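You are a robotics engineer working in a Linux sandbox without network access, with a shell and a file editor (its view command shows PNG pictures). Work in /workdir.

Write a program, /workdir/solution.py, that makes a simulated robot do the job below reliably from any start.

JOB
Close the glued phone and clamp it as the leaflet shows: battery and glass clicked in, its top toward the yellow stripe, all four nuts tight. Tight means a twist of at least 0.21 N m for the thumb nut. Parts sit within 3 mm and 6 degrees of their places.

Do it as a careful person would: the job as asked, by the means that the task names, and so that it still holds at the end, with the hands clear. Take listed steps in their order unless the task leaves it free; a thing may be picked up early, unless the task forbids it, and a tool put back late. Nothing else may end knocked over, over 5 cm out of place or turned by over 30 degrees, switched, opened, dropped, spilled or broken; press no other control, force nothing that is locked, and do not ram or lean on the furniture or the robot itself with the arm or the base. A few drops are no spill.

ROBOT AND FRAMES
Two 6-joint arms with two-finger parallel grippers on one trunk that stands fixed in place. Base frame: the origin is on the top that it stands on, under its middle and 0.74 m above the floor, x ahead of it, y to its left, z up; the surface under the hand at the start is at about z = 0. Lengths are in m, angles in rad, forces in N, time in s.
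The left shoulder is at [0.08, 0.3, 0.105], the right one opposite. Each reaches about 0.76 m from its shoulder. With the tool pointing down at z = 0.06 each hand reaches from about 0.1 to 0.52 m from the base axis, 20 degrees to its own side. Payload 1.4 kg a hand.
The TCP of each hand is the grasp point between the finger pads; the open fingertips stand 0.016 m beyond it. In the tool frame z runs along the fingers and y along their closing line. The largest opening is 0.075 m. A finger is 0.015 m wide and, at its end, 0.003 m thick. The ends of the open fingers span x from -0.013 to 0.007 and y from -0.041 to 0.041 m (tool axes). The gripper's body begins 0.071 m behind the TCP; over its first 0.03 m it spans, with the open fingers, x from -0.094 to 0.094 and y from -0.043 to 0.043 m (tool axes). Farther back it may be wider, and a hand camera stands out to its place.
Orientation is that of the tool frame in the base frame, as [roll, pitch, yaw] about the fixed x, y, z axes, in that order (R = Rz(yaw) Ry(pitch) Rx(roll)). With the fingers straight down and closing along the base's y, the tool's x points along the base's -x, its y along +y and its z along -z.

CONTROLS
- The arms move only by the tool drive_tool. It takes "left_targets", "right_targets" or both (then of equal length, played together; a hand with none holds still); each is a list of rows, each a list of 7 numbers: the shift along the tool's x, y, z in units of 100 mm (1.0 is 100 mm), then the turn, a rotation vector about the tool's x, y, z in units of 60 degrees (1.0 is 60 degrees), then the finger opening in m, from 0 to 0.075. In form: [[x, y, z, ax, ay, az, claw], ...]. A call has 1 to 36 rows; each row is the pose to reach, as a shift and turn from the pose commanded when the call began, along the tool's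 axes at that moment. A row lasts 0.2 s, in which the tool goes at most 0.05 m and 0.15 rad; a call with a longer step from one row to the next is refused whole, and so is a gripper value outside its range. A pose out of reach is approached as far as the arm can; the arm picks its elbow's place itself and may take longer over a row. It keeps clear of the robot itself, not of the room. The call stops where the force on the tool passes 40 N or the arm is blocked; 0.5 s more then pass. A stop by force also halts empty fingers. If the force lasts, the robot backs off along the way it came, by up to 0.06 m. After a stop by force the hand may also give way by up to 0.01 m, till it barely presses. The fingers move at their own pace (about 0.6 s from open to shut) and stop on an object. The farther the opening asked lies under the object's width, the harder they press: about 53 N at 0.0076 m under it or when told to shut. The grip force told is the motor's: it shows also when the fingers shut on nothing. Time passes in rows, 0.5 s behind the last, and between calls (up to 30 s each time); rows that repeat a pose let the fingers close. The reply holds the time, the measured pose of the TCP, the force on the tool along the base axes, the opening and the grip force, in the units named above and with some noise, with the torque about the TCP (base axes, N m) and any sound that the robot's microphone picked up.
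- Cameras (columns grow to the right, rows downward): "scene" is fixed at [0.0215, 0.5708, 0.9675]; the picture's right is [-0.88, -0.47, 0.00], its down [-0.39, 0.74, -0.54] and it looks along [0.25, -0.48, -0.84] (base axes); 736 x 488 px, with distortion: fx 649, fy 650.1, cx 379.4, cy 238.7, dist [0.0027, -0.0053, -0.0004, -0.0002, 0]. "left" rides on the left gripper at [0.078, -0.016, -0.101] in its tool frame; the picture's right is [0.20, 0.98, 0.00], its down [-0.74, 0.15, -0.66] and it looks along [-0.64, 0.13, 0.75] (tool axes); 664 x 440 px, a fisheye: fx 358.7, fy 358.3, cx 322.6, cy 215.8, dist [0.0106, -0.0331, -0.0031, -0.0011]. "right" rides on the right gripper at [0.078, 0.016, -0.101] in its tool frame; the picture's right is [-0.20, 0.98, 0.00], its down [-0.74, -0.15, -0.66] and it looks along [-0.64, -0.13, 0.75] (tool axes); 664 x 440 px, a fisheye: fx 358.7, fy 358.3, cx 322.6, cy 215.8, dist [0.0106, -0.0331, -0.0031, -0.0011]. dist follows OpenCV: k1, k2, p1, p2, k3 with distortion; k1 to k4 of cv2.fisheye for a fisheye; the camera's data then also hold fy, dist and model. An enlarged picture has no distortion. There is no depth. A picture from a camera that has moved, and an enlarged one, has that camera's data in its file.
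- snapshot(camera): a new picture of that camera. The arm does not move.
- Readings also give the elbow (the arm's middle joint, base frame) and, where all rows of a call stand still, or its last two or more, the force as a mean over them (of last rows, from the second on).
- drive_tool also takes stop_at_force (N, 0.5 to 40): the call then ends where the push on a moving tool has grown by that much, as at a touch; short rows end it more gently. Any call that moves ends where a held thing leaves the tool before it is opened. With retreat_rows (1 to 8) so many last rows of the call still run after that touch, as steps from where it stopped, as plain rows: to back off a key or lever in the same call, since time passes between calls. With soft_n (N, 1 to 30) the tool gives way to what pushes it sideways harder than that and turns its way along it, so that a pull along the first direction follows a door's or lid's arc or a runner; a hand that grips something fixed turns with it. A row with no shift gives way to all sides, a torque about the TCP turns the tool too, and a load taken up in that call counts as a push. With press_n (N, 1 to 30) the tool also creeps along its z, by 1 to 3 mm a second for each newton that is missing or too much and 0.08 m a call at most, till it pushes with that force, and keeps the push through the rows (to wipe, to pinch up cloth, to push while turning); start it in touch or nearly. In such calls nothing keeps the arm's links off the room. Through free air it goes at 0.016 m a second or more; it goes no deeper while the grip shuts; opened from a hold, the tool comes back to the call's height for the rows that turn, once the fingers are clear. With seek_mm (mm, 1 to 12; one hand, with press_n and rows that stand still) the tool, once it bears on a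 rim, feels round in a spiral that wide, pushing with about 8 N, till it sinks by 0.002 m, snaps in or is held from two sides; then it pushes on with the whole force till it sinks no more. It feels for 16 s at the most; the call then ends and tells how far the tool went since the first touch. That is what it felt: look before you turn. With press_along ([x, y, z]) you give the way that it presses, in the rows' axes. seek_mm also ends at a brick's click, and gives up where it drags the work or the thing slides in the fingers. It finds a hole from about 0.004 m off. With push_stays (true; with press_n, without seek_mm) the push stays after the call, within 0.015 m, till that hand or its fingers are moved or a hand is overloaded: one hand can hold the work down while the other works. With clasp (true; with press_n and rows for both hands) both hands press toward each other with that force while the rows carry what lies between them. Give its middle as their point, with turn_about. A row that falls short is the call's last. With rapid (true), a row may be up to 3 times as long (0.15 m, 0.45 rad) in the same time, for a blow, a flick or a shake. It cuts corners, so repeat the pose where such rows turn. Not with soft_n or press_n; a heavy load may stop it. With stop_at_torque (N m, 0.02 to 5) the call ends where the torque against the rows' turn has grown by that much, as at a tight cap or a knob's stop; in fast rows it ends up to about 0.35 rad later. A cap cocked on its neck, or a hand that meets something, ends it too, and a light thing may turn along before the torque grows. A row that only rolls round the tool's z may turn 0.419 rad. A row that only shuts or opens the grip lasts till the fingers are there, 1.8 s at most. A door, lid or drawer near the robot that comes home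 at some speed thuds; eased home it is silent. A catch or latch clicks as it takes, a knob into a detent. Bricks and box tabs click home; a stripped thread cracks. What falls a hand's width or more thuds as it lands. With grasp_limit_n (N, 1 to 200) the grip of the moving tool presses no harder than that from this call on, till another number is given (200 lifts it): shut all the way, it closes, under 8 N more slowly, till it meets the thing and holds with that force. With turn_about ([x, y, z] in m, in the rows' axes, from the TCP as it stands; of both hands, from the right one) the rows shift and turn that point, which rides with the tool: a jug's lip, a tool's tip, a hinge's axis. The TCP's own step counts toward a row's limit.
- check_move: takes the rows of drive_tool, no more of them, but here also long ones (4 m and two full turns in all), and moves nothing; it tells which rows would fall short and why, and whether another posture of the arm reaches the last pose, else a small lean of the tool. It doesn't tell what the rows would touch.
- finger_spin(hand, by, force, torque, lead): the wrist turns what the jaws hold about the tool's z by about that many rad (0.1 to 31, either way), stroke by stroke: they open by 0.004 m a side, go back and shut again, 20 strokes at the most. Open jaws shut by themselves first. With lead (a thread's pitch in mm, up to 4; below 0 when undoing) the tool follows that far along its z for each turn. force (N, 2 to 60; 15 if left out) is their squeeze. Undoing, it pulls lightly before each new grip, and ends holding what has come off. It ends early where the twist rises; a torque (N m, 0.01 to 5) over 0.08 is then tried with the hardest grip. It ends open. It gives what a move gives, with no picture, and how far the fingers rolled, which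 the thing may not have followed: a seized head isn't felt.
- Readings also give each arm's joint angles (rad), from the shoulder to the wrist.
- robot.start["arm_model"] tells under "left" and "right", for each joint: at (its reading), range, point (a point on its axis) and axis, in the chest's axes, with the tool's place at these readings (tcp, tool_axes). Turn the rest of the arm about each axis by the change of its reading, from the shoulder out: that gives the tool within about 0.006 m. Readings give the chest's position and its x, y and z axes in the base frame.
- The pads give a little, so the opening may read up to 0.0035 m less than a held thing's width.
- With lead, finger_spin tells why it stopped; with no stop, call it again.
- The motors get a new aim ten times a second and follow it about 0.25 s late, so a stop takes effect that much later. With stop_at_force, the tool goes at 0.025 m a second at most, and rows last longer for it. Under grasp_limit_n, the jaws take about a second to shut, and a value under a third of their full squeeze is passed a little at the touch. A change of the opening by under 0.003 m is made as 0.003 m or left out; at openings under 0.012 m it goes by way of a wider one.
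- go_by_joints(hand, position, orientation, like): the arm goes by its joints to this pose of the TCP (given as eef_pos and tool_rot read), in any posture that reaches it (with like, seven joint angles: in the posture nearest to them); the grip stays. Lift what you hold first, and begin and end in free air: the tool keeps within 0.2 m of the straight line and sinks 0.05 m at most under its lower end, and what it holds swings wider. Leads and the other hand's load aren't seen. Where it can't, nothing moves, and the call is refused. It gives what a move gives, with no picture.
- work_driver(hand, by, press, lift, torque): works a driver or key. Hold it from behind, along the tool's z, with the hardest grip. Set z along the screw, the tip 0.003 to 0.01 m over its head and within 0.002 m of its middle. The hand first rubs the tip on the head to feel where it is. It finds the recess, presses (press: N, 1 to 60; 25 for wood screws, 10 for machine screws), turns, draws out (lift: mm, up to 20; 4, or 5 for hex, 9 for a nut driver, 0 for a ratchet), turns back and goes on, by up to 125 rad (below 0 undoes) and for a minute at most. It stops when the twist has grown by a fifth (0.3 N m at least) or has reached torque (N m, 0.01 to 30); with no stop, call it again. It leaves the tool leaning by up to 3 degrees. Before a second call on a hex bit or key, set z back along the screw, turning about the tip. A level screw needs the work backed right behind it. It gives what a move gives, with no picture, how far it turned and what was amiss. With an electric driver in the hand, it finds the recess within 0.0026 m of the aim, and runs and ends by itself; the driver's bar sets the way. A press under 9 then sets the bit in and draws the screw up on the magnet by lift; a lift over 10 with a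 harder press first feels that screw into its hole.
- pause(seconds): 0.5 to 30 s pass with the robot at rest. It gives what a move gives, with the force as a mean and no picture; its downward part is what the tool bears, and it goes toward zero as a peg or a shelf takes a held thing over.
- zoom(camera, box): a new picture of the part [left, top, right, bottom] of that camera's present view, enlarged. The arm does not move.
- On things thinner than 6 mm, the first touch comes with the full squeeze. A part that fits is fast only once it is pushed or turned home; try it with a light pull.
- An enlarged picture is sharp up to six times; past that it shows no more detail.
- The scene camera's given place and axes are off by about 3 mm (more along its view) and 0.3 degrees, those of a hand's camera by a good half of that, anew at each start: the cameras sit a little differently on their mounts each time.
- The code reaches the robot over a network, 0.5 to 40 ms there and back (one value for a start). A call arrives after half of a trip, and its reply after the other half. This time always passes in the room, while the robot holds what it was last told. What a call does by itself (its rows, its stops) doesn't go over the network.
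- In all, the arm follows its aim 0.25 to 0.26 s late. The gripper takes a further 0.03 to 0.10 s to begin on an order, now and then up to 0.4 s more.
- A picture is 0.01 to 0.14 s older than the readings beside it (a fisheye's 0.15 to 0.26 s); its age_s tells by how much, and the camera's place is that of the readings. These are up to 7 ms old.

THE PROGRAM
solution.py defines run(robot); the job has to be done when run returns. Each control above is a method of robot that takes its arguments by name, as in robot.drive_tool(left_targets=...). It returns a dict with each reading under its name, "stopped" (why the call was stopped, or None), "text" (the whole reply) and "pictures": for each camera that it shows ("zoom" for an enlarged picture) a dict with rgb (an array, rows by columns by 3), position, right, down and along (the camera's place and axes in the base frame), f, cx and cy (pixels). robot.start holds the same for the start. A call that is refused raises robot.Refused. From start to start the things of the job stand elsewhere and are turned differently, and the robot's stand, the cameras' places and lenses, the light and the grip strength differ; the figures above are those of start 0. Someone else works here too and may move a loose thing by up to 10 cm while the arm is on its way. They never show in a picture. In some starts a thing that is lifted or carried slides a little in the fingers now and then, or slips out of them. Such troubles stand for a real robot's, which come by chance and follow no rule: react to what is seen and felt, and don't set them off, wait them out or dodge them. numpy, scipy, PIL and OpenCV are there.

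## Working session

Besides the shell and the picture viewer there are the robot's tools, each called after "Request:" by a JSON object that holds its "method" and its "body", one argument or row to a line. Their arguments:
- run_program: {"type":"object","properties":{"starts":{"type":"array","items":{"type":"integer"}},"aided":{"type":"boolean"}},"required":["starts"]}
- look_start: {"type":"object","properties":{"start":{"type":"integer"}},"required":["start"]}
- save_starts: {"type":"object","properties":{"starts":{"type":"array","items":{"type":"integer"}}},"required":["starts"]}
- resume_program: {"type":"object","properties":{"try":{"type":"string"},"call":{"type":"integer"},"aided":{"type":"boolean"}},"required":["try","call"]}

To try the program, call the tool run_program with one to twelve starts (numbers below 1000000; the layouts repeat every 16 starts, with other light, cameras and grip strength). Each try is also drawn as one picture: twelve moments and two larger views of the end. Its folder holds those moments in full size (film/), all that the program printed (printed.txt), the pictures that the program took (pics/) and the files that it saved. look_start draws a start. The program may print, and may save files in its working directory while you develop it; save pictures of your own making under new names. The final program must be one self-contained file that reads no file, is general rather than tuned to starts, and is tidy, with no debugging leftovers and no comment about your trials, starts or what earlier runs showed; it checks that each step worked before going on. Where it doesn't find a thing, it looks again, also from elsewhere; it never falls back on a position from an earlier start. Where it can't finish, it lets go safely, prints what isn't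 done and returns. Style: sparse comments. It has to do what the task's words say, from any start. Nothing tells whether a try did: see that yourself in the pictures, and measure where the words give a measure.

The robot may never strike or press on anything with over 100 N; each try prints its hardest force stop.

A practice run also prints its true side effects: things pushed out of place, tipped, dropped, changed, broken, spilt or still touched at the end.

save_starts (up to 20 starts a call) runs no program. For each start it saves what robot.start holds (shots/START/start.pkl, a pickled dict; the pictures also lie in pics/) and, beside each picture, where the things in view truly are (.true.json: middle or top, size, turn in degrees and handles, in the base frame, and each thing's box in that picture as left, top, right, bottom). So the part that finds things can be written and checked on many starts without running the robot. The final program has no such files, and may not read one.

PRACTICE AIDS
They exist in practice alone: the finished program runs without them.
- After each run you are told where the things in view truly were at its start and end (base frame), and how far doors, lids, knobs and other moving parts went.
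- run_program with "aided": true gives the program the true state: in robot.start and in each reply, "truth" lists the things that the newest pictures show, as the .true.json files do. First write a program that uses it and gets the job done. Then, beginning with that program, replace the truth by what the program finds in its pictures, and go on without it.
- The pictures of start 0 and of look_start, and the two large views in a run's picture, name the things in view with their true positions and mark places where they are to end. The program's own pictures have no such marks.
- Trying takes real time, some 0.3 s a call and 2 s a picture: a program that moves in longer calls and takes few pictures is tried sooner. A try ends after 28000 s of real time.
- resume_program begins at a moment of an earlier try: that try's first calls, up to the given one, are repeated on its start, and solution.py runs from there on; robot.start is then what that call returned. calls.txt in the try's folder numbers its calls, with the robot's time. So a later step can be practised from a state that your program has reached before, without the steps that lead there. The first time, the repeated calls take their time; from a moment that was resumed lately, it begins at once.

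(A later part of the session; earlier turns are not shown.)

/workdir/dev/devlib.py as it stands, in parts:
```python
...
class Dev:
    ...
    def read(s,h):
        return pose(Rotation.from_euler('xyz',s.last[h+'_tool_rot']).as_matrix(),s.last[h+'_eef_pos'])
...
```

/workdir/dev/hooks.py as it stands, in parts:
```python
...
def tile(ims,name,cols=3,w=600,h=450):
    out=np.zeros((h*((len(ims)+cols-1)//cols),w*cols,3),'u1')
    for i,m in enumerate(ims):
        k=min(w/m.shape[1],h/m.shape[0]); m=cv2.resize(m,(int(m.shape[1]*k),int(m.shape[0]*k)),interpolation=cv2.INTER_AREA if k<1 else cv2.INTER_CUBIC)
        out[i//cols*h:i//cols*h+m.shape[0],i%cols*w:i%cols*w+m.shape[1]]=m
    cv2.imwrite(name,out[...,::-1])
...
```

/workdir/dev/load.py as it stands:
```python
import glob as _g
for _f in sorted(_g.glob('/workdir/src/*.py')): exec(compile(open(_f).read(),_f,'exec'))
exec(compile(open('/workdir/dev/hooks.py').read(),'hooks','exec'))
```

View /workdir/runs/031_start216/film.png

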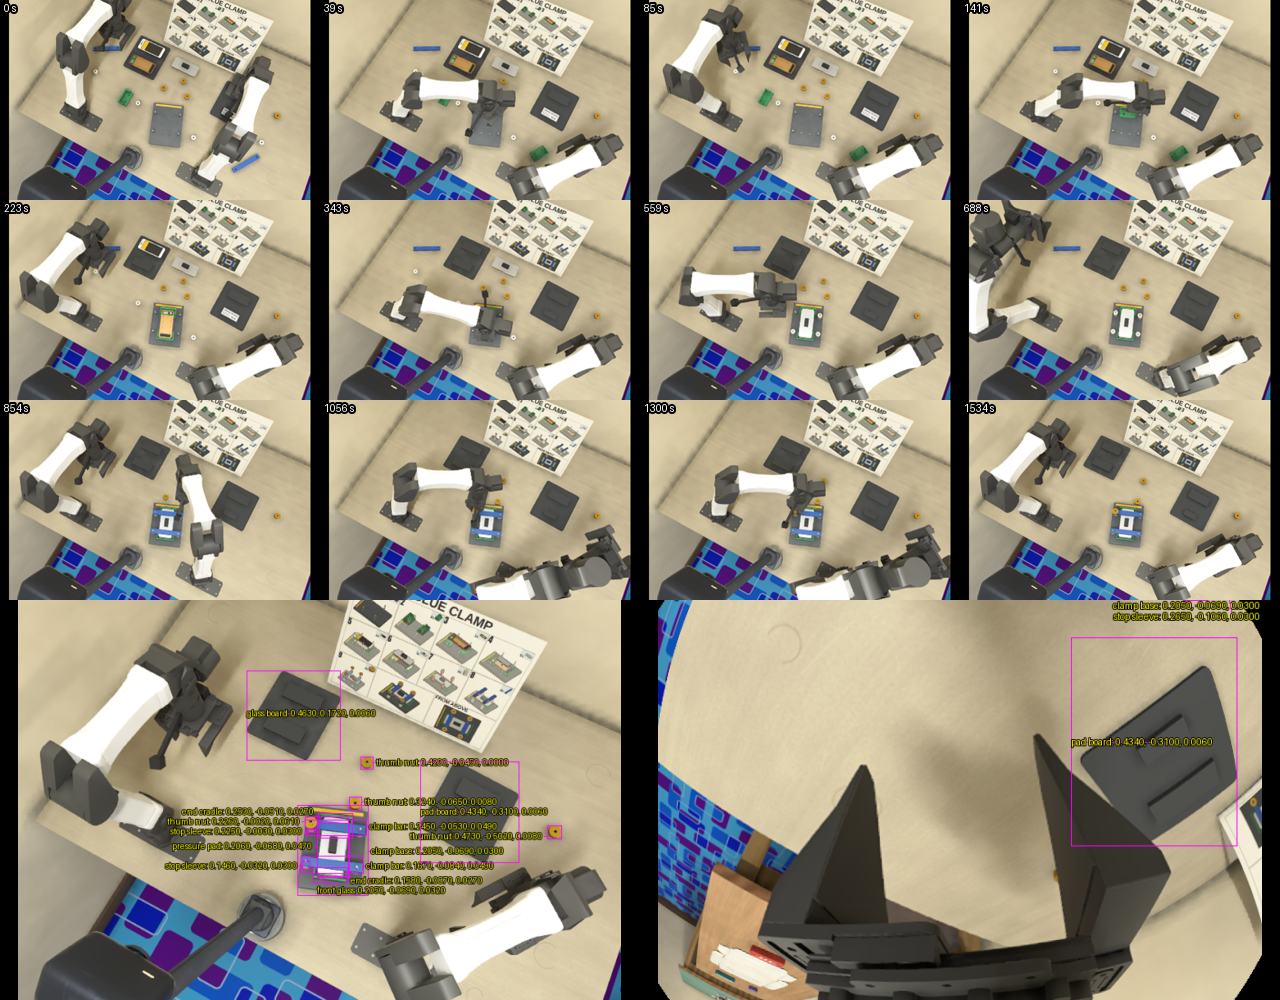

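```bash
cd /workdir; sed -n 1464,1496p runs/031_start216/log.txt | cut -c1-170; ls runs/031_start216/dbg | awk -F_ '$1>=759 && $1<=776'; grep -nE "toppled nut" runs/031_start2*/log.txt | grep -E "confirm|TAKE|TROUBLE|FORGET" | cut -c1-170
```

```text
[758]  obs attempt left toppled nut FAIL sup 0.38 sh 0.91 n 50 z 2.5 [ 5.2  2.3 -1.1 -3.3  3.4 -7.7] fits 3 0.1s
[758]  obs attempt left toppled nut OK sup 0.96 sh 1.00 n 133 z 1.2 [ 4.8 -3.3 -2.5  3.1  2.   1.3] fits 1 0.0s
[758]  obs attempt left toppled nut OK sup 0.96 sh 1.00 n 133 z 1.2 [ 3.8 -4.6 -2.6  3.3  1.5 -1.6] fits 1 0.0s
[758]  obs attempt left toppled nut OK sup 0.96 sh 1.00 n 133 z 1.2 [ 3.8 -4.6 -2.6  3.3  1.5 -1.6] fits 1 0.0s
[759]  = confirm toppled nut@[323.   5.   3.]/20/2 | left  toppled nut
[759] TAKE <toppled nut left tilt 35 w 27 cost 7.0 at [323.   5.   3.] -> table [300. 100.]>
[759] TRAVEL left [330.  12.  53.] 0.075 [330.  12.  21.]
[763]  obs review left base OK sup 0.68 sh 0.31 n 52 z 1.9 [ 1.9 -0.1 -0.5 -0.2 -0.1 -0. ] fits 4 0.5s
[763]  obs review left nut OK sup 0.83 sh 1.00 n 98 z 1.8 [ 0.5 -0.2  1.6 -0.1 -0.1  0. ] fits 4 0.0s
[763]  obs review left nut OK sup 0.92 sh 1.00 n 124 z 0.7 [-0.3 -0.1 -0.1  0.   0.   0.3] fits 1 0.0s
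[763]  obs review left nut OK sup 0.92 sh 0.98 n 119 z 0.3 [ 0.1  0.1 -0.1 -0.   0.   0.1] fits 1 0.0s
[763]  obs review left toppled nut OK sup 0.85 sh 0.90 n 99 z 2.7 [ 1.2 -1.1 -2.6  0.1 -0.7  0.6] fits 4 0.1s
[763]  obs attempt left nut FAIL sup 0.00 sh 0.00 n 0 z 2.4 [ -3.4 -24.   -4.9   0.4  -0.2  -1.6] fits 3 0.0s
[763]  obs attempt left nut OK sup 0.98 sh 0.75 n 97 z 2.4 [ -7.6 -22.1  -4.6   0.5  -0.    0.2] fits 2 0.0s
[763]  obs attempt left nut OK sup 0.97 sh 0.88 n 113 z 2.5 [-11.9 -21.7  -5.1   0.2  -0.    0.1] fits 1 0.0s
[763]  obs attempt left nut OK sup 0.97 sh 0.88 n 113 z 2.5 [-11.9 -21.7  -5.1   0.2  -0.    0.1] fits 1 0.0s
[765]  obs look left toppled nut OK sup 0.71 sh 0.90 n 81 z 1.6 [-0.1 -0.5 -0.  -0.5 -0.3  1.9] fits 10 0.2s
[767]  obs look left toppled nut OK sup 0.72 sh 0.90 n 83 z 1.0 [-0.4 -0.8 -0.3 -0.5 -0.5  3.9] fits 12 0.3s
[767] FORGET toppled nut@[325.   4.   1.]/21/2
[767] TROUBLE Trouble the toppled nut isn't where it was in sight take
[767] RECOVER
[771] STATE nut
[771] TRAVEL left [258. 102. 170.] 0.075
[775]  obs review left base OK sup 1.00 sh 0.35 n 135 z 1.1 [ 0.3  0.1 -0.1  0.   0.1 -0.2] fits 1 0.2s
[775]  obs review left nut OK sup 0.91 sh 1.00 n 114 z 0.9 [ 0.1 -0.1  0.8 -0.1 -0.  -0. ] fits 1 0.0s
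[775]  obs review left nut OK sup 0.93 sh 0.87 n 110 z 1.1 [-0.3 -0.  -0.3 -0.   0.1  0.1] fits 1 0.0s
[775]  obs review left nut OK sup 0.96 sh 0.87 n 114 z 0.7 [-0.1  0.  -0.2  0.   0.  -0.1] fits 1 0.0s
[775]  obs attempt left nut OK sup 0.89 sh 0.87 n 110 z 1.9 [ 0.8 -6.4 -7.3  1.5 -0.3  0.2] fits 3 0.0s
[775]  obs attempt left nut OK sup 0.89 sh 0.88 n 121 z 2.1 [-0.3 -7.  -8.1  1.2 -0.5 -1.3] fits 3 0.1s
[775]  obs attempt left nut OK sup 0.91 sh 0.89 n 128 z 2.2 [-1.5 -6.9 -8.2  1.1 -0.7  2. ] fits 1 0.0s
[775]  obs attempt left nut OK sup 0.91 sh 0.89 n 128 z 2.2 [-1.5 -6.9 -8.2  1.1 -0.7  2. ] fits 1 0.0s
[776]  = confirm nut@[325.   3.  -4.]/25/0 | left  nut
[776]  obs attempt left nut FAIL sup 0.42 sh 0.74 n 48 z 1.2 [ 1.1 -1.6  1.4 -4.6 -2.4  0.4] fits 3 0.1s
0763_base.jpg
0763_nut.jpg
0763_toppled nut.jpg
0765_toppled nut.jpg
0767_toppled nut.jpg
0775_base.jpg
0775_nut.jpg
0776_nut.jpg
runs/031_start214/log.txt:1661:[1035]  = confirm toppled nut@[446. 273.   4.]/-178/4 | left  toppled nut
runs/031_start214/log.txt:1662:[1035] TAKE <toppled nut left tilt 30 w 27 cost 6.1 at [446. 273.   4.] -> table [440. 400.]>
runs/031_start214/log.txt:1673:[1050] FORGET toppled nut@[451. 273.  28.]/-177/7
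runs/031_start214/log.txt:2370:[1131]  = confirm toppled nut@[442. 274.   5.]/-177/4 | left  toppled nut
runs/031_start214/log.txt:2371:[1131] TAKE <toppled nut left tilt 30 w 27 cost 6.0 at [442. 274.   5.] -> table [320. 300.]>
runs/031_start214/log.txt:2377:[1140] FORGET toppled nut@[443. 275.   5.]/-177/7
runs/031_start214/log.txt:2378:[1140] TROUBLE Trouble the toppled nut isn't where it was in sight take
runs/031_start214/log.txt:3503:[1442]  = confirm toppled nut@[440. 274.   5.]/-177/4 | left  toppled nut
runs/031_start214/log.txt:3504:[1442] TAKE <toppled nut left tilt 30 w 27 cost 12.0 at [440. 274.   5.] -> table [320. 300.]>
runs/031_start214/log.txt:3510:[1451] FORGET toppled nut@[442. 274.   4.]/-177/6
runs/031_start214/log.txt:3511:[1451] TROUBLE Trouble the toppled nut isn't where it was in sight take
runs/031_start214/log.txt:3705:[1468]  = confirm toppled nut@[441. 273.   4.]/-177/7 | left  toppled nut
runs/031_start214/log.txt:3706:[1468] TAKE <toppled nut left tilt 0 w 27 cost 3.2 at [441. 273.   4.] -> table [320. 300.]>
runs/031_start214/log.txt:3711:[1475] FORGET toppled nut@[441. 273.   4.]/-177/7
runs/031_start214/log.txt:3769:[1475] FORGET toppled nut@[441. 273.   4.]/-177/7
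runs/031_start214/log.txt:3770:[1475] TROUBLE Trouble the toppled nut isn't where it was in sight take
runs/031_start214/log.txt:4008:[1491]  = confirm toppled nut@[440. 274.   4.]/-178/7 | left  toppled nut
runs/031_start214/log.txt:4009:[1491] TAKE <toppled nut left tilt 10 w 27 cost 3.4 at [440. 274.   4.] -> table [320. 300.]>
runs/031_start214/log.txt:4021:[1519] FORGET toppled nut@[319. 299.   0.]/-120/0
runs/031_start214/log.txt:4753:[1771]  = confirm toppled nut@[317. 300.  -1.]/60/7 | left  toppled nut
runs/031_start214/log.txt:4754:[1771] TAKE <toppled nut left tilt -30 w 27 cost 7.4 at [317. 300.  -1.] -> table [320. 300.]>
runs/031_start214/log.txt:4765:[1788] FORGET toppled nut@[313. 299.  19.]/59/8
runs/031_start214/log.txt:5996:[1859]  = confirm toppled nut@[307. 298.  -1.]/62/8 | left  toppled nut
runs/031_start214/log.txt:5997:[1859] TAKE <toppled nut left tilt -30 w 27 cost 7.2 at [307. 298.  -1.] -> table [300. 300.]>
runs/031_start214/log.txt:6010:[1886] FORGET toppled nut@[303. 300.   0.]/-30/0
runs/031_start216/log.txt:1468:[759]  = confirm toppled nut@[323.   5.   3.]/20/2 | left  toppled nut
runs/031_start216/log.txt:1469:[759] TAKE <toppled nut left tilt 35 w 27 cost 7.0 at [323.   5.   3.] -> table [300. 100.]>
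runs/031_start216/log.txt:1482:[767] FORGET toppled nut@[325.   4.   1.]/21/2
runs/031_start216/log.txt:1483:[767] TROUBLE Trouble the toppled nut isn't where it was in sight take
```

```bash
cd /workdir; cat > dev/show.py <<'EOF'
import cv2,numpy as np,sys
exec(open('/workdir/dev/load.py').read())
ims=[cv2.imread('/workdir/runs/'+n)[...,::-1] for n in sys.argv[1:]]
tile(ims,'/tmp/a.png',3,600,500)
EOF
ls runs/031_start214/dbg | awk -F_ '($1>=1035 && $1<=1052)||($1>=1131&&$1<=1141)||($1>=1772&&$1<=1790)' | grep toppled | tr '\n' ';'; sed -n 1662,1676p runs/031_start214/log.txt | cut -c1-170
```

```text
1039_toppled nut.jpg;1040_toppled nut.jpg;1042_toppled nut.jpg;1044_toppled nut.jpg;1135_toppled nut.jpg;1136_toppled nut.jpg;1138_toppled nut.jpg;1140_toppled nut.jpg;1775_toppled nut.jpg;1776_toppled nut.jpg;1778_toppled nut.jpg;1780_toppled nut.jpg;[1035] TAKE <toppled nut left tilt 30 w 27 cost 6.1 at [446. 273.   4.] -> table [440. 400.]>
[1035] TRAVEL left [438. 271.  67.] 0.075 [438. 271.  28.]
[1039]  obs review left toppled nut OK sup 0.91 sh 0.87 n 122 z 2.0 [-2.3  2.8  0.8  0.3  0.8 -0.1] fits 1 0.0s
[1040]  obs look left toppled nut OK sup 0.88 sh 0.87 n 117 z 1.7 [-0.2 -0.7  0.  -1.9 -0.2  0.2] fits 10 0.1s
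[1042]  obs look left toppled nut OK sup 0.85 sh 0.87 n 120 z 1.1 [-0.1 -0.6 -0.5 -0.6 -0.1 -0. ] fits 4 0.0s
[1042]  settle 0 [ 0.4  1.1 -2.4  0.6  0.3  0.1] -> [ 0.4  1.1 -2.4  0.6  0.3  0.1]
[1044]  obs look left toppled nut OK sup 0.82 sh 0.89 n 117 z 0.9 [ 0.4  0.  -0.7 -0.4 -0.1  0.2] fits 4 0.1s
[1045]  settle 1 [-0.7  0.1 -2.9  0.4  0.1  0.1] -> [ 0.5 -0.1 -0.1  0.3 -0.1  0.1]
[1049] DROP toppled nut [449. 271.  27.]
[1049] TROUBLE Trouble injected drop in follow glide
[1049] RECOVER
[1050] FORGET toppled nut@[451. 273.  28.]/-177/7
[1053] STATE nut
[1053] TRAVEL left [340. 300. 150.] 0.075
[1057]  obs review left base OK sup 0.82 sh 0.36 n 134 z 1.8 [-2.5 -0.7 -0.7 -0.   0.2  0.1] fits 4 0.4s
```

```bash
cd /workdir; python3 dev/show.py "031_start216/dbg/0763_toppled nut.jpg" "031_start216/dbg/0765_toppled nut.jpg" "031_start216/dbg/0767_toppled nut.jpg" "031_start214/dbg/1136_toppled nut.jpg" "031_start214/dbg/1140_toppled nut.jpg" "031_start214/dbg/1780_toppled nut.jpg"
```

```text
(no output)
```

View /tmp/a.png

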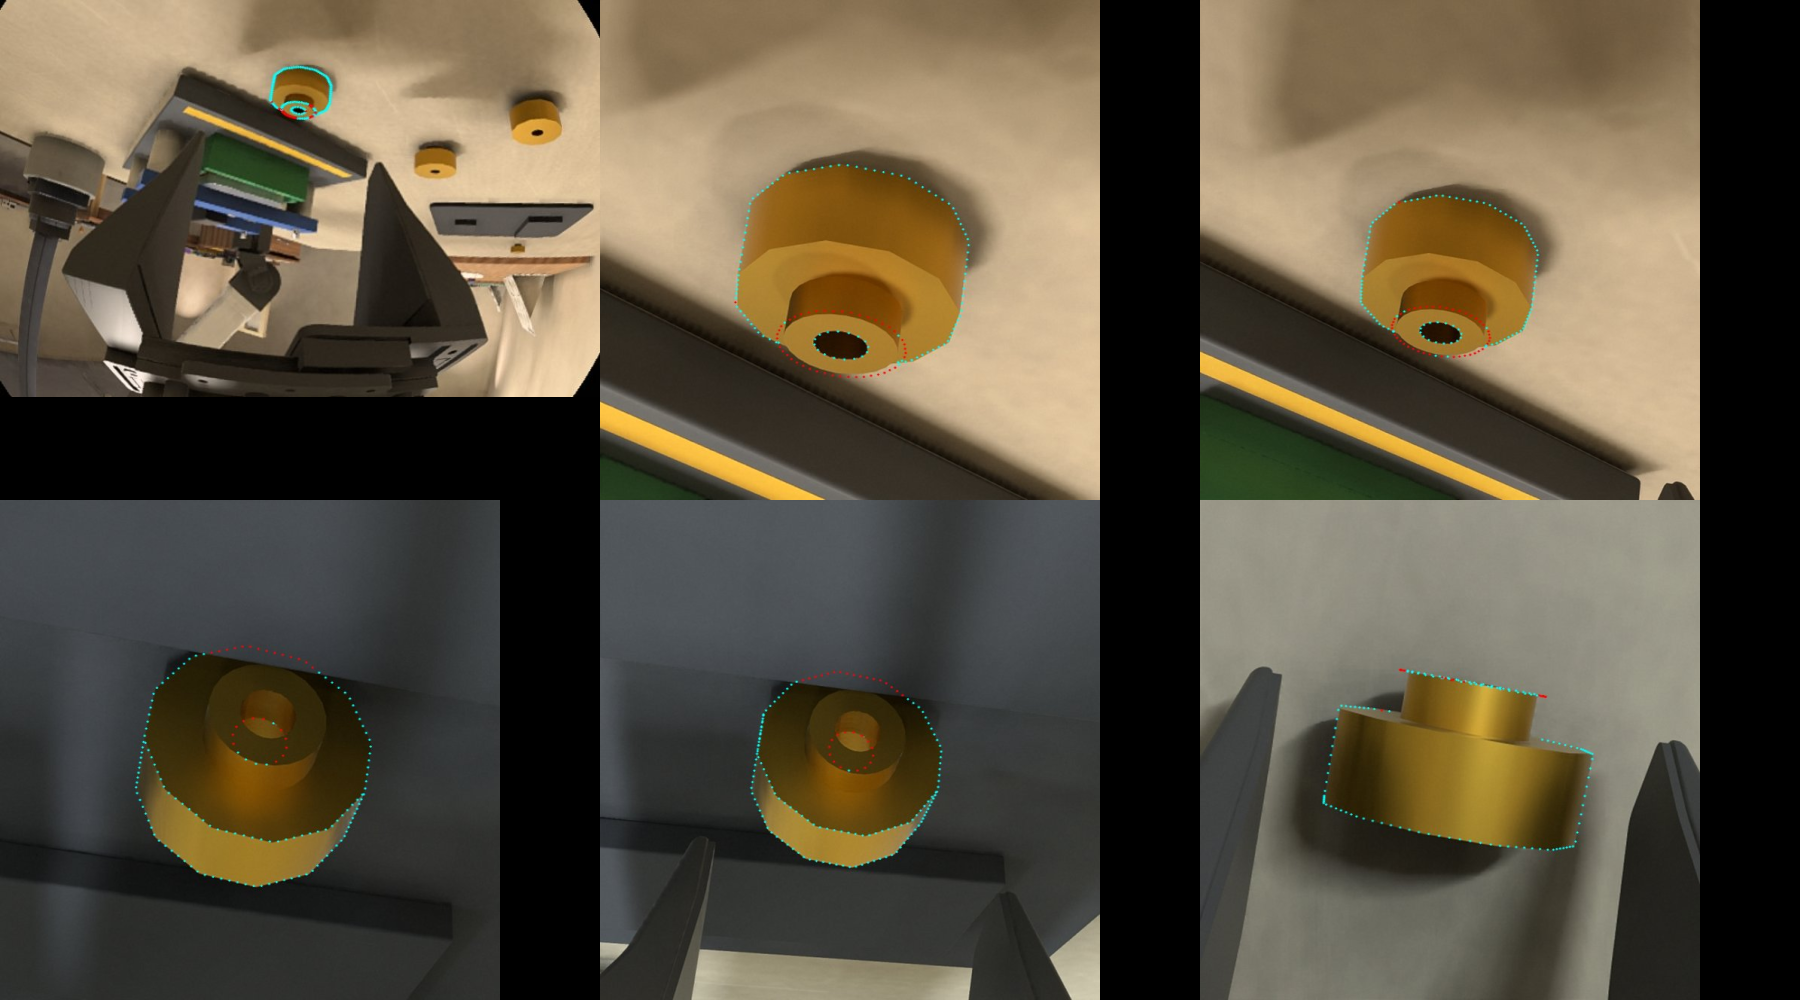

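```bash
cd /workdir; grep -nE "DROP|RECOVER|TAKE|TROUBLE|confirm|FORGET|GIVEUP|SET_DOWN|ENGAGE|VACATE|STOP" runs/031_start219/log.txt | grep -B7 -A4 "STOP" | cut -c1-210 | head -60; echo ......; grep -nE "DROP|TAKE|TROUBLE|confirm|GIVEUP|SET_DOWN|ENGAGE|VACATE|STOP" runs/031_start219/log.txt | awk '/TAKE <nut/{p=1} p' | cut -c1-170 | head -44
```

```text
3244:[1378] FORGET nut@[ 388. -119.   84.]/32/1
4149:[1394] TAKE <nut right tilt -5 w 27 cost 0.1 at [211. 119.   0.] -> slot 12>
4170:[1433] ENGAGE <nut right tilt -5 w 27 cost 0.1 at [210. 118.   1.] -> slot 12>
5235:[1530] TAKE <nut left tilt 15 w 27 cost 4.0 at [543. 197.  -1.] -> table [300. 100.]>
5243:[1549] SET_DOWN left [300. 100.   0.]
6180:[1579] TAKE <nut right tilt 10 w 27 cost 0.3 at [298. 103.   0.] -> slot 13>
6470:[1640] ENGAGE <nut right tilt 10 w 27 cost 0.3 at [297. 103.   0.] -> slot 13>
6529:[1720] STOP stopped in row 12 (right hand): the torque grew by the amount asked; the commanded pose is now the measured one
6538:[1730] STOP stopped in row 3 (right hand): the torque grew by the amount asked; the commanded pose is now the measured one
6546:[1738] STOP stopped in row 3 (right hand): the torque grew by the amount asked; the commanded pose is now the measured one
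6554:[1744] STOP stopped in row 3 (right hand): the torque grew by the amount asked; the commanded pose is now the measured one
6562:[1751] STOP stopped in row 3 (right hand): the torque grew by the amount asked; the commanded pose is now the measured one
6571:[1758] STOP stopped in row 5 (right hand): the torque grew by the amount asked; the commanded pose is now the measured one
6579:[1765] STOP stopped in row 3 (right hand): the torque grew by the amount asked; the commanded pose is now the measured one
6587:[1775] STOP stopped in row 3 (right hand): the torque grew by the amount asked; the commanded pose is now the measured one
6595:[1783] STOP stopped in row 3 (right hand): the torque grew by the amount asked; the commanded pose is now the measured one
6603:[1791] STOP stopped in row 3 (right hand): the torque grew by the amount asked; the commanded pose is now the measured one
8847:[1873]  = confirm nut@[ 281. -161.    5.]/10/8 | scene  nut
8880:[1873] TAKE <nut right tilt 30 w 27 cost 5.5 at [ 281. -161.    5.] -> slot 15>
8906:[1880] FORGET nut@[ 281. -161.    5.]/10/8
8907:[1880] TROUBLE Trouble the nut isn't where it was in sight take
--
19017:[2175]  = confirm nut@[ 281. -161.    5.]/10/8 | scene  nut
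19050:[2175] TAKE <nut left tilt 5 w 27 cost 10.6 at [ 281. -161.    5.] -> table [ 220. -140.]>
19064:[2183] FORGET nut@[ 281. -161.    5.]/10/8
19065:[2183] TROUBLE Trouble the nut isn't where it was in sight take
19066:[2183] RECOVER
21651:[2250]  = confirm nut@[ 281. -162.    5.]/9/9 | scene  nut
21684:[2250] TAKE <nut right tilt 35 w 27 cost 8.6 at [ 281. -162.    5.] -> table [ 240. -180.]>
21687:[2252] STOP stopped in row 18 (right hand): the force on the tool passed its limit at 40 N (the readings are from after the stop); the commanded pose is now the measured one
21689:[2252] TROUBLE Trouble stopped in row 18 (right hand): the force on the tool passed its limit at 40 N (the readings are from after the stop); the commanded pose is now the measured one in follow carry
21690:[2252] RECOVER
21692:[2256] TAKE <nut right tilt 35 w 27 cost 8.6 at [ 281. -162.    5.] -> table [ 240. -180.]>
21694:[2258] STOP stopped in row 5 (right hand): the force on the tool passed its limit at 40 N (the readings are from after the stop); the commanded pose is now the measured one
21696:[2258] TROUBLE Trouble stopped in row 5 (right hand): the force on the tool passed its limit at 40 N (the readings are from after the stop); the commanded pose is now the measured one in follow carry
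21697:[2258] RECOVER
21699:[2262] TAKE <nut right tilt 35 w 27 cost 8.6 at [ 281. -162.    5.] -> table [ 240. -180.]>
21705:[2269] FORGET nut@[ 281. -162.    5.]/9/9
......
2899:[1164] TAKE <nut right tilt 0 w 27 cost 0.0 at [211. 118.   0.] -> slot 12>
2907:[1183] DROP nut [213. 119.  24.]
2908:[1183] TROUBLE Trouble injected drop in follow glide
2944:[1196]  = confirm nut@[211. 118.   1.]/21/0 | right  nut
2945:[1196] TAKE <nut right tilt 0 w 27 cost 0.0 at [ 192. -190.    0.] -> slot 12>
2956:[1212] DROP nut [ 297. -175.   74.]
2957:[1212] TROUBLE Trouble injected drop in follow carry
2968:[1221]  = confirm nut@[ 244. -179.    1.]/9/0 | right  nut
3017:[1221] TAKE <nut right tilt 0 w 27 cost 0.0 at [ 209. -362.    0.] -> slot 14>
3036:[1256] ENGAGE <nut right tilt 0 w 27 cost 0.0 at [ 209. -361.    0.] -> slot 14>
3110:[1337] TAKE <nut right tilt 5 w 27 cost 0.1 at [211. 119.  -0.] -> slot 12>
3152:[1353] DROP nut [208. 120.  33.]
3153:[1353] TROUBLE Trouble injected drop in follow carry
3164:[1362]  = confirm nut@[211. 119.   2.]/21/0 | right  nut
3213:[1362] TAKE <nut right tilt 5 w 27 cost 0.1 at [ 244. -179.    0.] -> slot 15>
3241:[1377] DROP nut [ 366. -128.   86.]
3242:[1377] TROUBLE Trouble injected drop in follow carry
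4149:[1394] TAKE <nut right tilt -5 w 27 cost 0.1 at [211. 119.   0.] -> slot 12>
4170:[1433] ENGAGE <nut right tilt -5 w 27 cost 0.1 at [210. 118.   1.] -> slot 12>
5235:[1530] TAKE <nut left tilt 15 w 27 cost 4.0 at [543. 197.  -1.] -> table [300. 100.]>
5243:[1549] SET_DOWN left [300. 100.   0.]
6180:[1579] TAKE <nut right tilt 10 w 27 cost 0.3 at [298. 103.   0.] -> slot 13>
6470:[1640] ENGAGE <nut right tilt 10 w 27 cost 0.3 at [297. 103.   0.] -> slot 13>
6529:[1720] STOP stopped in row 12 (right hand): the torque grew by the amount asked; the commanded pose is now the measured one
6538:[1730] STOP stopped in row 3 (right hand): the torque grew by the amount asked; the commanded pose is now the measured one
6546:[1738] STOP stopped in row 3 (right hand): the torque grew by the amount asked; the commanded pose is now the measured one
6554:[1744] STOP stopped in row 3 (right hand): the torque grew by the amount asked; the commanded pose is now the measured one
6562:[1751] STOP stopped in row 3 (right hand): the torque grew by the amount asked; the commanded pose is now the measured one
6571:[1758] STOP stopped in row 5 (right hand): the torque grew by the amount asked; the commanded pose is now the measured one
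6579:[1765] STOP stopped in row 3 (right hand): the torque grew by the amount asked; the commanded pose is now the measured one
6587:[1775] STOP stopped in row 3 (right hand): the torque grew by the amount asked; the commanded pose is now the measured one
6595:[1783] STOP stopped in row 3 (right hand): the torque grew by the amount asked; the commanded pose is now the measured one
6603:[1791] STOP stopped in row 3 (right hand): the torque grew by the amount asked; the commanded pose is now the measured one
8847:[1873]  = confirm nut@[ 281. -161.    5.]/10/8 | scene  nut
8880:[1873] TAKE <nut right tilt 30 w 27 cost 5.5 at [ 281. -161.    5.] -> slot 15>
8907:[1880] TROUBLE Trouble the nut isn't where it was in sight take
11651:[1946]  = confirm nut@[ 281. -161.    5.]/10/7 | scene  nut
11684:[1946] TAKE <nut right tilt 30 w 27 cost 8.5 at [ 281. -161.    5.] -> slot 15>
11723:[1953] TROUBLE Trouble the nut isn't where it was in sight take
14306:[2013]  = confirm nut@[ 281. -161.    5.]/10/8 | scene  nut
14339:[2013] TAKE <nut left tilt 5 w 27 cost 7.3 at [ 281. -161.    5.] -> table [ 220. -140.]>
14354:[2021] TROUBLE Trouble the nut isn't where it was in sight take
16992:[2087]  = confirm nut@[ 279. -160.   17.]/9/10 | scene  nut
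17025:[2087] TAKE <nut right tilt 10 w 27 cost 0.3 at [ 279. -160.   17.] -> slot 15>
```

```bash
cd /workdir; awk '/TAKE <glass/{p=1} p' runs/031_start223/log.txt | grep -vE "obs (attempt|review)" | cut -c1-170 | head -70
```

```text
[362] TAKE <glass left tilt 0 w 58 cost 3.7 at [517. 173.  11.] -> table [220.  60.]>
[362] TRAVEL left [517. 173.  53.] 0.075 [517. 173.  28.]
[369]  obs look left glass OK sup 1.00 sh 1.00 n 336 z 1.2 [-0.2 -0.2  0.2  0.  -0.1  0.1] fits 1 0.0s
[371]  obs look left glass OK sup 1.00 sh 1.00 n 331 z 1.6 [ 0.4 -0.6 -0.9 -0.1 -0.  -0.1] fits 1 0.0s
[371]  settle 0 [ 0.8  1.4 -1.3  0.   0.1  0.1] -> [ 0.8  1.4 -1.3  0.   0.1  0.1]
[373]  obs look left glass OK sup 1.00 sh 1.00 n 326 z 2.2 [-1.   0.2 -0.1  0.   0.1  0.1] fits 1 0.0s
[378]  settle 5 [ 1.3  0.9 -2.1  0.1  0.  -0.1] -> [ 1.   0.   0.4  0.6 -0.3 -0.1]
[380] SET_DOWN left [220.  60.   0.]
[380] TRAVEL left [220.  60.  46.]
[384] DROP glass [428.  94.  65.]
[384] TROUBLE Trouble injected drop in follow carry
[384] RECOVER
[385] FORGET glass@[406.  81.  61.]/-126/0
[388] STATE glass
[388] TRAVEL left [258. 102. 170.] 0.075
[392] TRAVEL left [258. 102. 150.] 0.075
[397]  = confirm glass@[474. 128.   9.]/-103/6 | left  glass
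[397] TAKE <glass left tilt 15 w 58 cost 1.1 at [474. 128.   9.] -> slot 4>
[397] TRAVEL left [472. 124.  50.] 0.075 [472. 124.  26.]
[403]  obs look left glass OK sup 1.00 sh 0.97 n 307 z 1.5 [ 0.  -0.3  0.2  0.1  0.1  0.1] fits 1 0.0s
[405]  obs look left glass OK sup 1.00 sh 1.00 n 306 z 2.3 [ 1.5 -0.3 -0.2  0.  -0.  -0.2] fits 1 0.0s
[409]  settle 4 [-1.6 -0.8 -1.1  0.1  0.2 -0.2] -> [ 1.1 -0.6  0.8  0.1 -0.5  0.3]
[411]  obs look left glass OK sup 1.00 sh 1.00 n 303 z 2.3 [-1.1  0.3 -0.7  0.   0.   0.4] fits 1 0.0s
[419]  settle 8 [ 2.8  0.2 -7.  -0.2 -0.4  0.6] -> [ 2.4 -0.7 -6.5 -0.2  0.4  0.2]
[419] TROUBLE Trouble missed the grip in take take
[419] RECOVER
[423] STATE glass
[423] TAKE <glass left tilt 20 w 58 cost 2.0 at [474. 128.   8.] -> slot 4>
[423] TRAVEL left [471. 123.  49.] 0.075 [471. 123.  26.]
[428]  obs look left glass OK sup 1.00 sh 1.00 n 302 z 1.2 [-0.1 -0.2  0.2  0.  -0.   0. ] fits 1 0.0s
[430]  obs look left glass OK sup 1.00 sh 1.00 n 291 z 2.3 [-0.7 -0.6 -0.2 -0.1  0.2 -0.2] fits 1 0.0s
[430]  settle 0 [-0.5  1.3 -0.6  0.1  0.2 -0.1] -> [-0.5  1.3 -0.6  0.1  0.2 -0.1]
[432]  obs look left glass OK sup 1.00 sh 1.00 n 290 z 4.1 [ 0.2  0.9 -1.2  0.1  0.   0.2] fits 1 0.0s
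[440]  settle 8 [-0.6  0.8 -7.5  0.2  0.2  0.3] -> [-0.6  0.7 -7.   0.7  1.2  0.3]
[440] TROUBLE Trouble missed the grip in take take
[440] RECOVER
[444] STATE glass
[444] TAKE <glass left tilt 0 w 58 cost 3.5 at [475. 129.   9.] -> table [220.  60.]>
[444] TRAVEL left [473. 128.  50.] 0.075 [473. 128.  25.]
[449]  obs look left glass OK sup 0.98 sh 1.00 n 324 z 2.0 [ 0.1  0.4  0.4  0.  -0.   0.1] fits 1 0.0s
[451]  obs look left glass OK sup 0.98 sh 1.00 n 323 z 2.5 [-0.1 -0.3 -1.5 -0.2 -0.   0.1] fits 1 0.0s
[451]  settle 0 [-0.7  0.6 -2.5  0.   0.3  0.1] -> [-0.7  0.6 -2.5  0.   0.3  0.1]
[453]  obs look left glass OK sup 0.95 sh 1.00 n 310 z 1.0 [-0.2 -0.  -0.6 -0.1  0.  -0.1] fits 1 0.0s
[461]  settle 8 [-0.5  0.7 -7.1  0.1  0.5 -0. ] -> [-0.2  0.6 -6.7  0.3  0.9  0.1]
[461] TROUBLE Trouble missed the grip in take take
[461] RECOVER
[465] STATE glass
[465] TAKE <glass left tilt 0 w 58 cost 3.5 at [474. 128.   9.] -> table [220.  60.]>
[465] TRAVEL left [472. 128.  51.] 0.075 [472. 128.  26.]
[471]  obs look left glass OK sup 1.00 sh 1.00 n 335 z 1.2 [-0.1 -0.2  0.2  0.  -0.   0.1] fits 1 0.0s
[473]  obs look left glass OK sup 1.00 sh 1.00 n 331 z 2.7 [ 1.6 -0.8 -0.2 -0.1 -0.1 -0.2] fits 1 0.0s
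[473]  settle 0 [-0.1 -1.2  2.1  0.1  0.1 -0.3] -> [-0.1 -1.2  2.1  0.1  0.1 -0.3]
[475]  obs look left glass OK sup 0.99 sh 1.00 n 327 z 3.6 [ 1.2 -0.  -0.9 -0.  -0.1  0.1] fits 1 0.0s
[483]  settle 8 [ 0.1 -1.  -7.   0.   0.3  0.1] -> [ 0.9 -0.4 -6.7  0.5  1.  -0. ]
[483] TROUBLE Trouble missed the grip in take take
[483] RECOVER
[487] STATE glass
[487] TAKE <glass left tilt 5 w 58 cost 3.6 at [474. 127.   9.] -> table [220.  60.]>
[487] TRAVEL left [472. 128.  51.] 0.075 [472. 128.  26.]
[492]  obs look left glass OK sup 0.94 sh 0.97 n 302 z 1.8 [-0.   0.4  0.4 -0.  -0.   0. ] fits 1 0.0s
[494]  obs look left glass OK sup 0.97 sh 1.00 n 311 z 1.3 [ 0.7  0.3  0.6  0.1 -0.1  0. ] fits 1 0.0s
[495]  settle 1 [-1.1 -2.1  0.5 -0.1  0.   0.2] -> [ 0.1 -0.1  1.5 -0.1  0.   0.2]
[497]  obs look left glass OK sup 0.92 sh 1.00 n 294 z 3.9 [ 0.5 -0.7 -2.3 -0.3 -0.  -0.1] fits 1 0.0s
[505]  settle 8 [-1.  -0.1 -6.8  0.1  0.4 -0.1] -> [-0.4 -0.1 -6.3  0.5  1.2  0.1]
[505] TROUBLE Trouble missed the grip in take take
[505] RECOVER
[509] STATE glass
[509] TAKE <glass left tilt 5 w 58 cost 3.6 at [474. 126.   9.] -> table [220.  60.]>
[509] TRAVEL left [472. 125.  51.] 0.075 [472. 125.  26.]
[515]  obs look left glass OK sup 1.00 sh 1.00 n 330 z 1.6 [-0.  -0.3  0.3  0.   0.   0.1] fits 1 0.0s
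```

```bash
cd /workdir; ls runs/031_start223/dbg | awk -F_ '($1>=397 && $1<=412)' | tr '\n' ';'; ls runs/031_start219/dbg | awk -F_ '($1>=1873 && $1<=1881)||($1>=2250&&$1<=2270)' | tr '\n' ';'; sed -n 21684,21690p runs/031_start219/log.txt | cut -c1-200;  sed -n 6520,6545p runs/031_start219/log.txt | cut -c1-160; grep -n "Stopped" runs/031_start219/log.txt; tail -5 runs/031_start219/log.txt
```

```text
0401_bar.jpg;0401_glass.jpg;0401_nut.jpg;0401_sleeve.jpg;0403_glass.jpg;0405_glass.jpg;0411_glass.jpg;1873_nut.jpg;1877_base.jpg;1877_nut.jpg;1878_nut.jpg;1880_nut.jpg;2250_nut.jpg;2266_base.jpg;2266_nut.jpg;2267_nut.jpg;2269_nut.jpg;2270_nut.jpg;2270_toppled nut.jpg;[2250] TAKE <nut right tilt 35 w 27 cost 8.6 at [ 281. -162.    5.] -> table [ 240. -180.]>
[2250] TRAVEL right [ 275. -168.   55.] 0.075 [ 275. -168.   25.]
[2252] NEWKEYS {'stops so far': '1, the hardest at 40 N', 'stopped in row 18 (right hand)': 'the force on the tool passed its limit at 40 N (the readings are from after the stop); the commanded pose i
[2252] STOP stopped in row 18 (right hand): the force on the tool passed its limit at 40 N (the readings are from after the stop); the commanded pose is now the measured one
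[2252] TEXT stopped in row 18 (right hand): the force on the tool passed its limit at 40 N (the readings are from after the stop); the commanded pose is now the measured one
[2252] TROUBLE Trouble stopped in row 18 (right hand): the force on the tool passed its limit at 40 N (the readings are from after the stop); the commanded pose is now the measured one in follow carry
[2252] RECOVER
[1708]  = see_seat [ 0.27 -0.15  1.31  0.04  0.03  2.53] | right slot13:nut [0.4 0.4 0.7 0.3 0.3 8. ]
[1710]  settle 2 [ 1.4 -0.1  4.4  0.1 -0.6 -0.2] -> [ 0.6  0.3 -0.4  0.1 -0.   0.1]
[1712]   twist [4.1 0.9 2. ] [-0.06  0.25  0.05] open 26.6 j6 104 z 75.3 
[1712]  = stroke -0.5762,0 | right tilt5 slot13:nut
[1714]   twist [2.2 0.9 0.2] [ 0.01  0.   -0.05] open 38.5 j6 -99 z 71.2 
[1716]  obs look right base OK sup 0.85 sh 0.16 n 69 z 1.5 [-0.1 -1.2 -0.9 -0.3 -0.1  0. ] x 0.95 fits 6 1.0s
[1716]  = see_seat [ 0.18 -0.16  0.67  0.09  0.03  3.68] | right slot13:nut [0.4 0.4 0.7 0.3 0.3 8. ]
[1718]  settle 2 [ 3.   0.2  3.3 -0.  -0.6 -0.3] -> [ 0.4  0.1  0.   0.   0.  -0.1]
[1720] NEWKEYS {'stopped in row 12 (right hand)': 'the torque grew by the amount asked; the commanded pose is now the measured one'}
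[1720] STOP stopped in row 12 (right hand): the torque grew by the amount asked; the commanded pose is now the measured one
[1720] TEXT stopped in row 12 (right hand): the torque grew by the amount asked; the commanded pose is now the measured one
[1720]   twist [-1.  -0.7  0.6] [-0.02  0.26 -0.1 ] open 25.2 j6 72 z 75.4 
[1720]  = stroke -0.02369,0 | right tilt5 slot13:nut
[1722]   twist [3.2 1.5 0.4] [ 0.01  0.01 -0.01] open 38.1 j6 -99 z 71.6 
[1724]  obs look right base OK sup 0.85 sh 0.16 n 67 z 0.8 [ 0.3 -0.8 -0.4 -0.1  0.  -0.1] x 0.96 fits 6 1.1s
[1724]  = see_seat [ 0.16 -0.32  0.31  0.12  0.02  5.84] | right slot13:nut [0.4 0.4 0.7 0.3 0.3 8. ]
[1728]  settle 4 [ 1.6 -0.4  3.2  0.4 -0.8 -0.6] -> [ 1.5  0.2  2.9  0.4 -0.5 -0.1]
[1730] NEWKEYS {'stopped in row 3 (right hand)': 'the torque grew by the amount asked; the commanded pose is now the measured one'}
[1730] STOP stopped in row 3 (right hand): the torque grew by the amount asked; the commanded pose is now the measured one
[1730] TEXT stopped in row 3 (right hand): the torque grew by the amount asked; the commanded pose is now the measured one
[1730]   twist [1.3 0.8 2.4] [ 0.1  -0.19 -0.13] open 25.2 j6 -96 z 72.4 
[1730]  = stroke 3.053,0 | right tilt5 slot13:nut
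[1732]   twist [ 0.6  0.3 -0.3] [-0.03 -0.04 -0.01] open 38.1 j6 -100 z 72.5 
[1734]  obs look right base OK sup 0.90 sh 0.16 n 71 z 1.7 [-0.2  1.2  0.3  0.2 -0.1  0.2] x 0.95 fits 1 0.2s
[1734]  = see_seat [-0.11  0.24  0.31 -0.06  0.04  1.13] | right slot13:nut [0.4 0.4 0.7 0.3 0.3 8. ]
[1736]  settle 2 [ 0.3  2.   3.4 -0.1 -0.5 -0.4] -> [-0.2 -1.1  1.3 -0.3  0.3 -0.6]
39228:[2703] Stopped: the nut isn't where it was. Not done: nut
[2703] TROUBLE Stuck the nut isn't where it was in persist complete
[2703] GIVEUP nut
[2703] Stopped: the nut isn't where it was. Not done: nut
[2703] RETIRE
[2705] END t 3842.4 real 7092 cpu 1400
```

```bash
cd /workdir; sed -n 6545,6640p runs/031_start219/log.txt | grep -vE "NEWKEYS|TEXT|STOP|obs |settle" | cut -c1-130 | head -60; echo; grep -c "STOP.*torque" runs/024_*/log.txt runs/031_*/log.txt | tr '\n' ' '
```

```text
[1738]   twist [3.3 0.8 1.6] [-0.06  0.01 -0.13] open 25.2 j6 -96 z 73.8 
[1738]  = stroke 3.039,0 | right tilt5 slot13:nut
[1740]   twist [2.3 1.2 0.4] [ 0.01  0.   -0.01] open 38.1 j6 -100 z 72.5 
[1742]  = see_seat [-0.13  0.23  0.21 -0.02  0.01  1.17] | right slot13:nut [0.4 0.4 0.7 0.3 0.3 8. ]
[1744]   twist [0.9 0.5 0.5] [ 0.1  -0.27 -0.1 ] open 25.2 j6 -95 z 74.0 
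[1744]  = stroke 3.03,0 | right tilt5 slot13:nut
[1746]   twist [2.2 1.3 0.5] [ 0.   -0.01  0.  ] open 38.1 j6 -100 z 72.0 
[1748]  = see_seat [-0.08  0.26  0.23 -0.06  0.04  0.34] | right slot13:nut [0.4 0.4 0.7 0.3 0.3 8. ]
[1751]   twist [0.8 1.1 1.8] [ 0.01 -0.1  -0.16] open 25.2 j6 -94 z 74.7 
[1751]  = stroke 3.005,0 | right tilt5 slot13:nut
[1753]   twist [ 1.5  0.7 -0.3] [ 0.03 -0.01  0.01] open 38.1 j6 -100 z 71.0 
[1755]  = see_seat [-0.1   0.29  0.17 -0.08  0.02 -0.97] | right slot13:nut [0.4 0.4 0.7 0.3 0.3 8. ]
[1758]   twist [-4.  -2.7  0.4] [ 0.15 -0.42 -0.03] open 25.2 j6 -94 z 73.4 
[1758]  = stroke 3.011,0 | right tilt5 slot13:nut
[1760]   twist [2.3 0.9 0.7] [ 0.02 -0.01 -0.02] open 38.1 j6 -99 z 72.4 
[1762]  = see_seat [-0.1   0.28  0.22 -0.06 -0.   -1.61] | right slot13:nut [0.4 0.4 0.7 0.3 0.3 8. ]
[1765]   twist [2.  1.5 0.9] [ 0.01 -0.2  -0.19] open 25.2 j6 -92 z 72.5 
[1765]  = stroke 2.977,0 | right tilt5 slot13:nut
[1767]   twist [2.1 0.9 0.6] [-0.03  0.01 -0.02] open 38.1 j6 -100 z 71.0 
[1769]  = see_seat [-0.14  0.27  0.3  -0.08  0.03 -2.38] | right slot13:nut [0.4 0.4 0.7 0.3 0.3 8. ]
[1775]   twist [1.6 0.9 2.4] [-0.12 -0.03 -0.2 ] open 25.2 j6 -91 z 76.9 
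[1775]  = stroke 2.958,0 | right tilt5 slot13:nut
[1777]   twist [ 1.8  0.5 -0.1] [-0.01 -0.01 -0.01] open 38.1 j6 -100 z 71.1 
[1779]  = see_seat [-0.19  0.28  0.24 -0.08 -0.01 -3.63] | right slot13:nut [0.4 0.4 0.7 0.3 0.3 8. ]
[1783]   twist [3.3 2.1 2.4] [-0.15  0.14 -0.22] open 25.2 j6 -89 z 75.3 
[1783]  = stroke 2.918,0 | right tilt5 slot13:nut
[1785]   twist [2.7 1.1 0.3] [-0.02  0.    0.  ] open 38.1 j6 -100 z 71.3 
[1787]  = see_seat [-0.08  0.25  0.21 -0.08  0.04 -5.8 ] | right slot13:nut [0.4 0.4 0.7 0.3 0.3 8. ]
[1791]   twist [2.1 0.9 1.4] [-0.15 -0.08 -0.09] open 25.2 j6 -89 z 72.8 
[1791]  = stroke 2.913,0 | right tilt5 slot13:nut
[1793]   twist [2.9 1.5 0.4] [-0.02 -0.02  0.  ] open 38.1 j6 -99 z 70.8 
[1795]  = see_seat [-0.14  0.24  0.17 -0.07  0.01 -5.53] | right slot13:nut [0.4 0.4 0.7 0.3 0.3 8. ]
[1800]   twist [-3.9 -1.4  0.4] [-0.12  0.05 -0.05] open 25.2 j6 -92 z 74.7 
[1801]   twist [-4.  -2.2 -0. ] [ 0.08 -0.2   0.65] open 25.2 j6 -81 z 74.5 
[1801]  = stroke 2.703,0.62 | right tilt5 slot13:nut
[1806]  = see_seat [-0.3   0.2   0.13 -0.02  0.   14.73] | right slot13:nut [1.  1.  0.3 0.2 0.2 8. ]
[1806] STATE nut
[1806] TRAVEL right [ 330. -228.  170.] 0.075

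runs/024_start100/log.txt:0 runs/024_start101/log.txt:0 runs/024_start102/log.txt:0 runs/024_start103/log.txt:0 runs/024_start104/log.txt:0 runs/024_start105/log.txt:0 runs/024_start106/log.txt:0 runs/024_start107/log.txt:0 runs/024_start108/log.txt:0 runs/024_start109/log.txt:0 runs/024_start110/log.txt:0 runs/024_start111/log.txt:0 runs/031_start212/log.txt:0 runs/031_start213/log.txt:0 runs/031_start214/log.txt:0 runs/031_start215/log.txt:0 runs/031_start216/log.txt:0 runs/031_start217/log.txt:0 runs/031_start218/log.txt:0 runs/031_start219/log.txt:10 runs/031_start220/log.txt:0 runs/031_start221/log.txt:0 runs/031_start222/log.txt:0 runs/031_start223/log.txt:0 
```

```bash
cd /workdir; python3 dev/show.py 031_start223/dbg/0401_glass.jpg 031_start223/dbg/0405_glass.jpg 031_start223/dbg/0411_glass.jpg 031_start219/dbg/1877_nut.jpg 031_start219/dbg/1878_nut.jpg 031_start219/dbg/2266_nut.jpg
```

```text
(no output)
```

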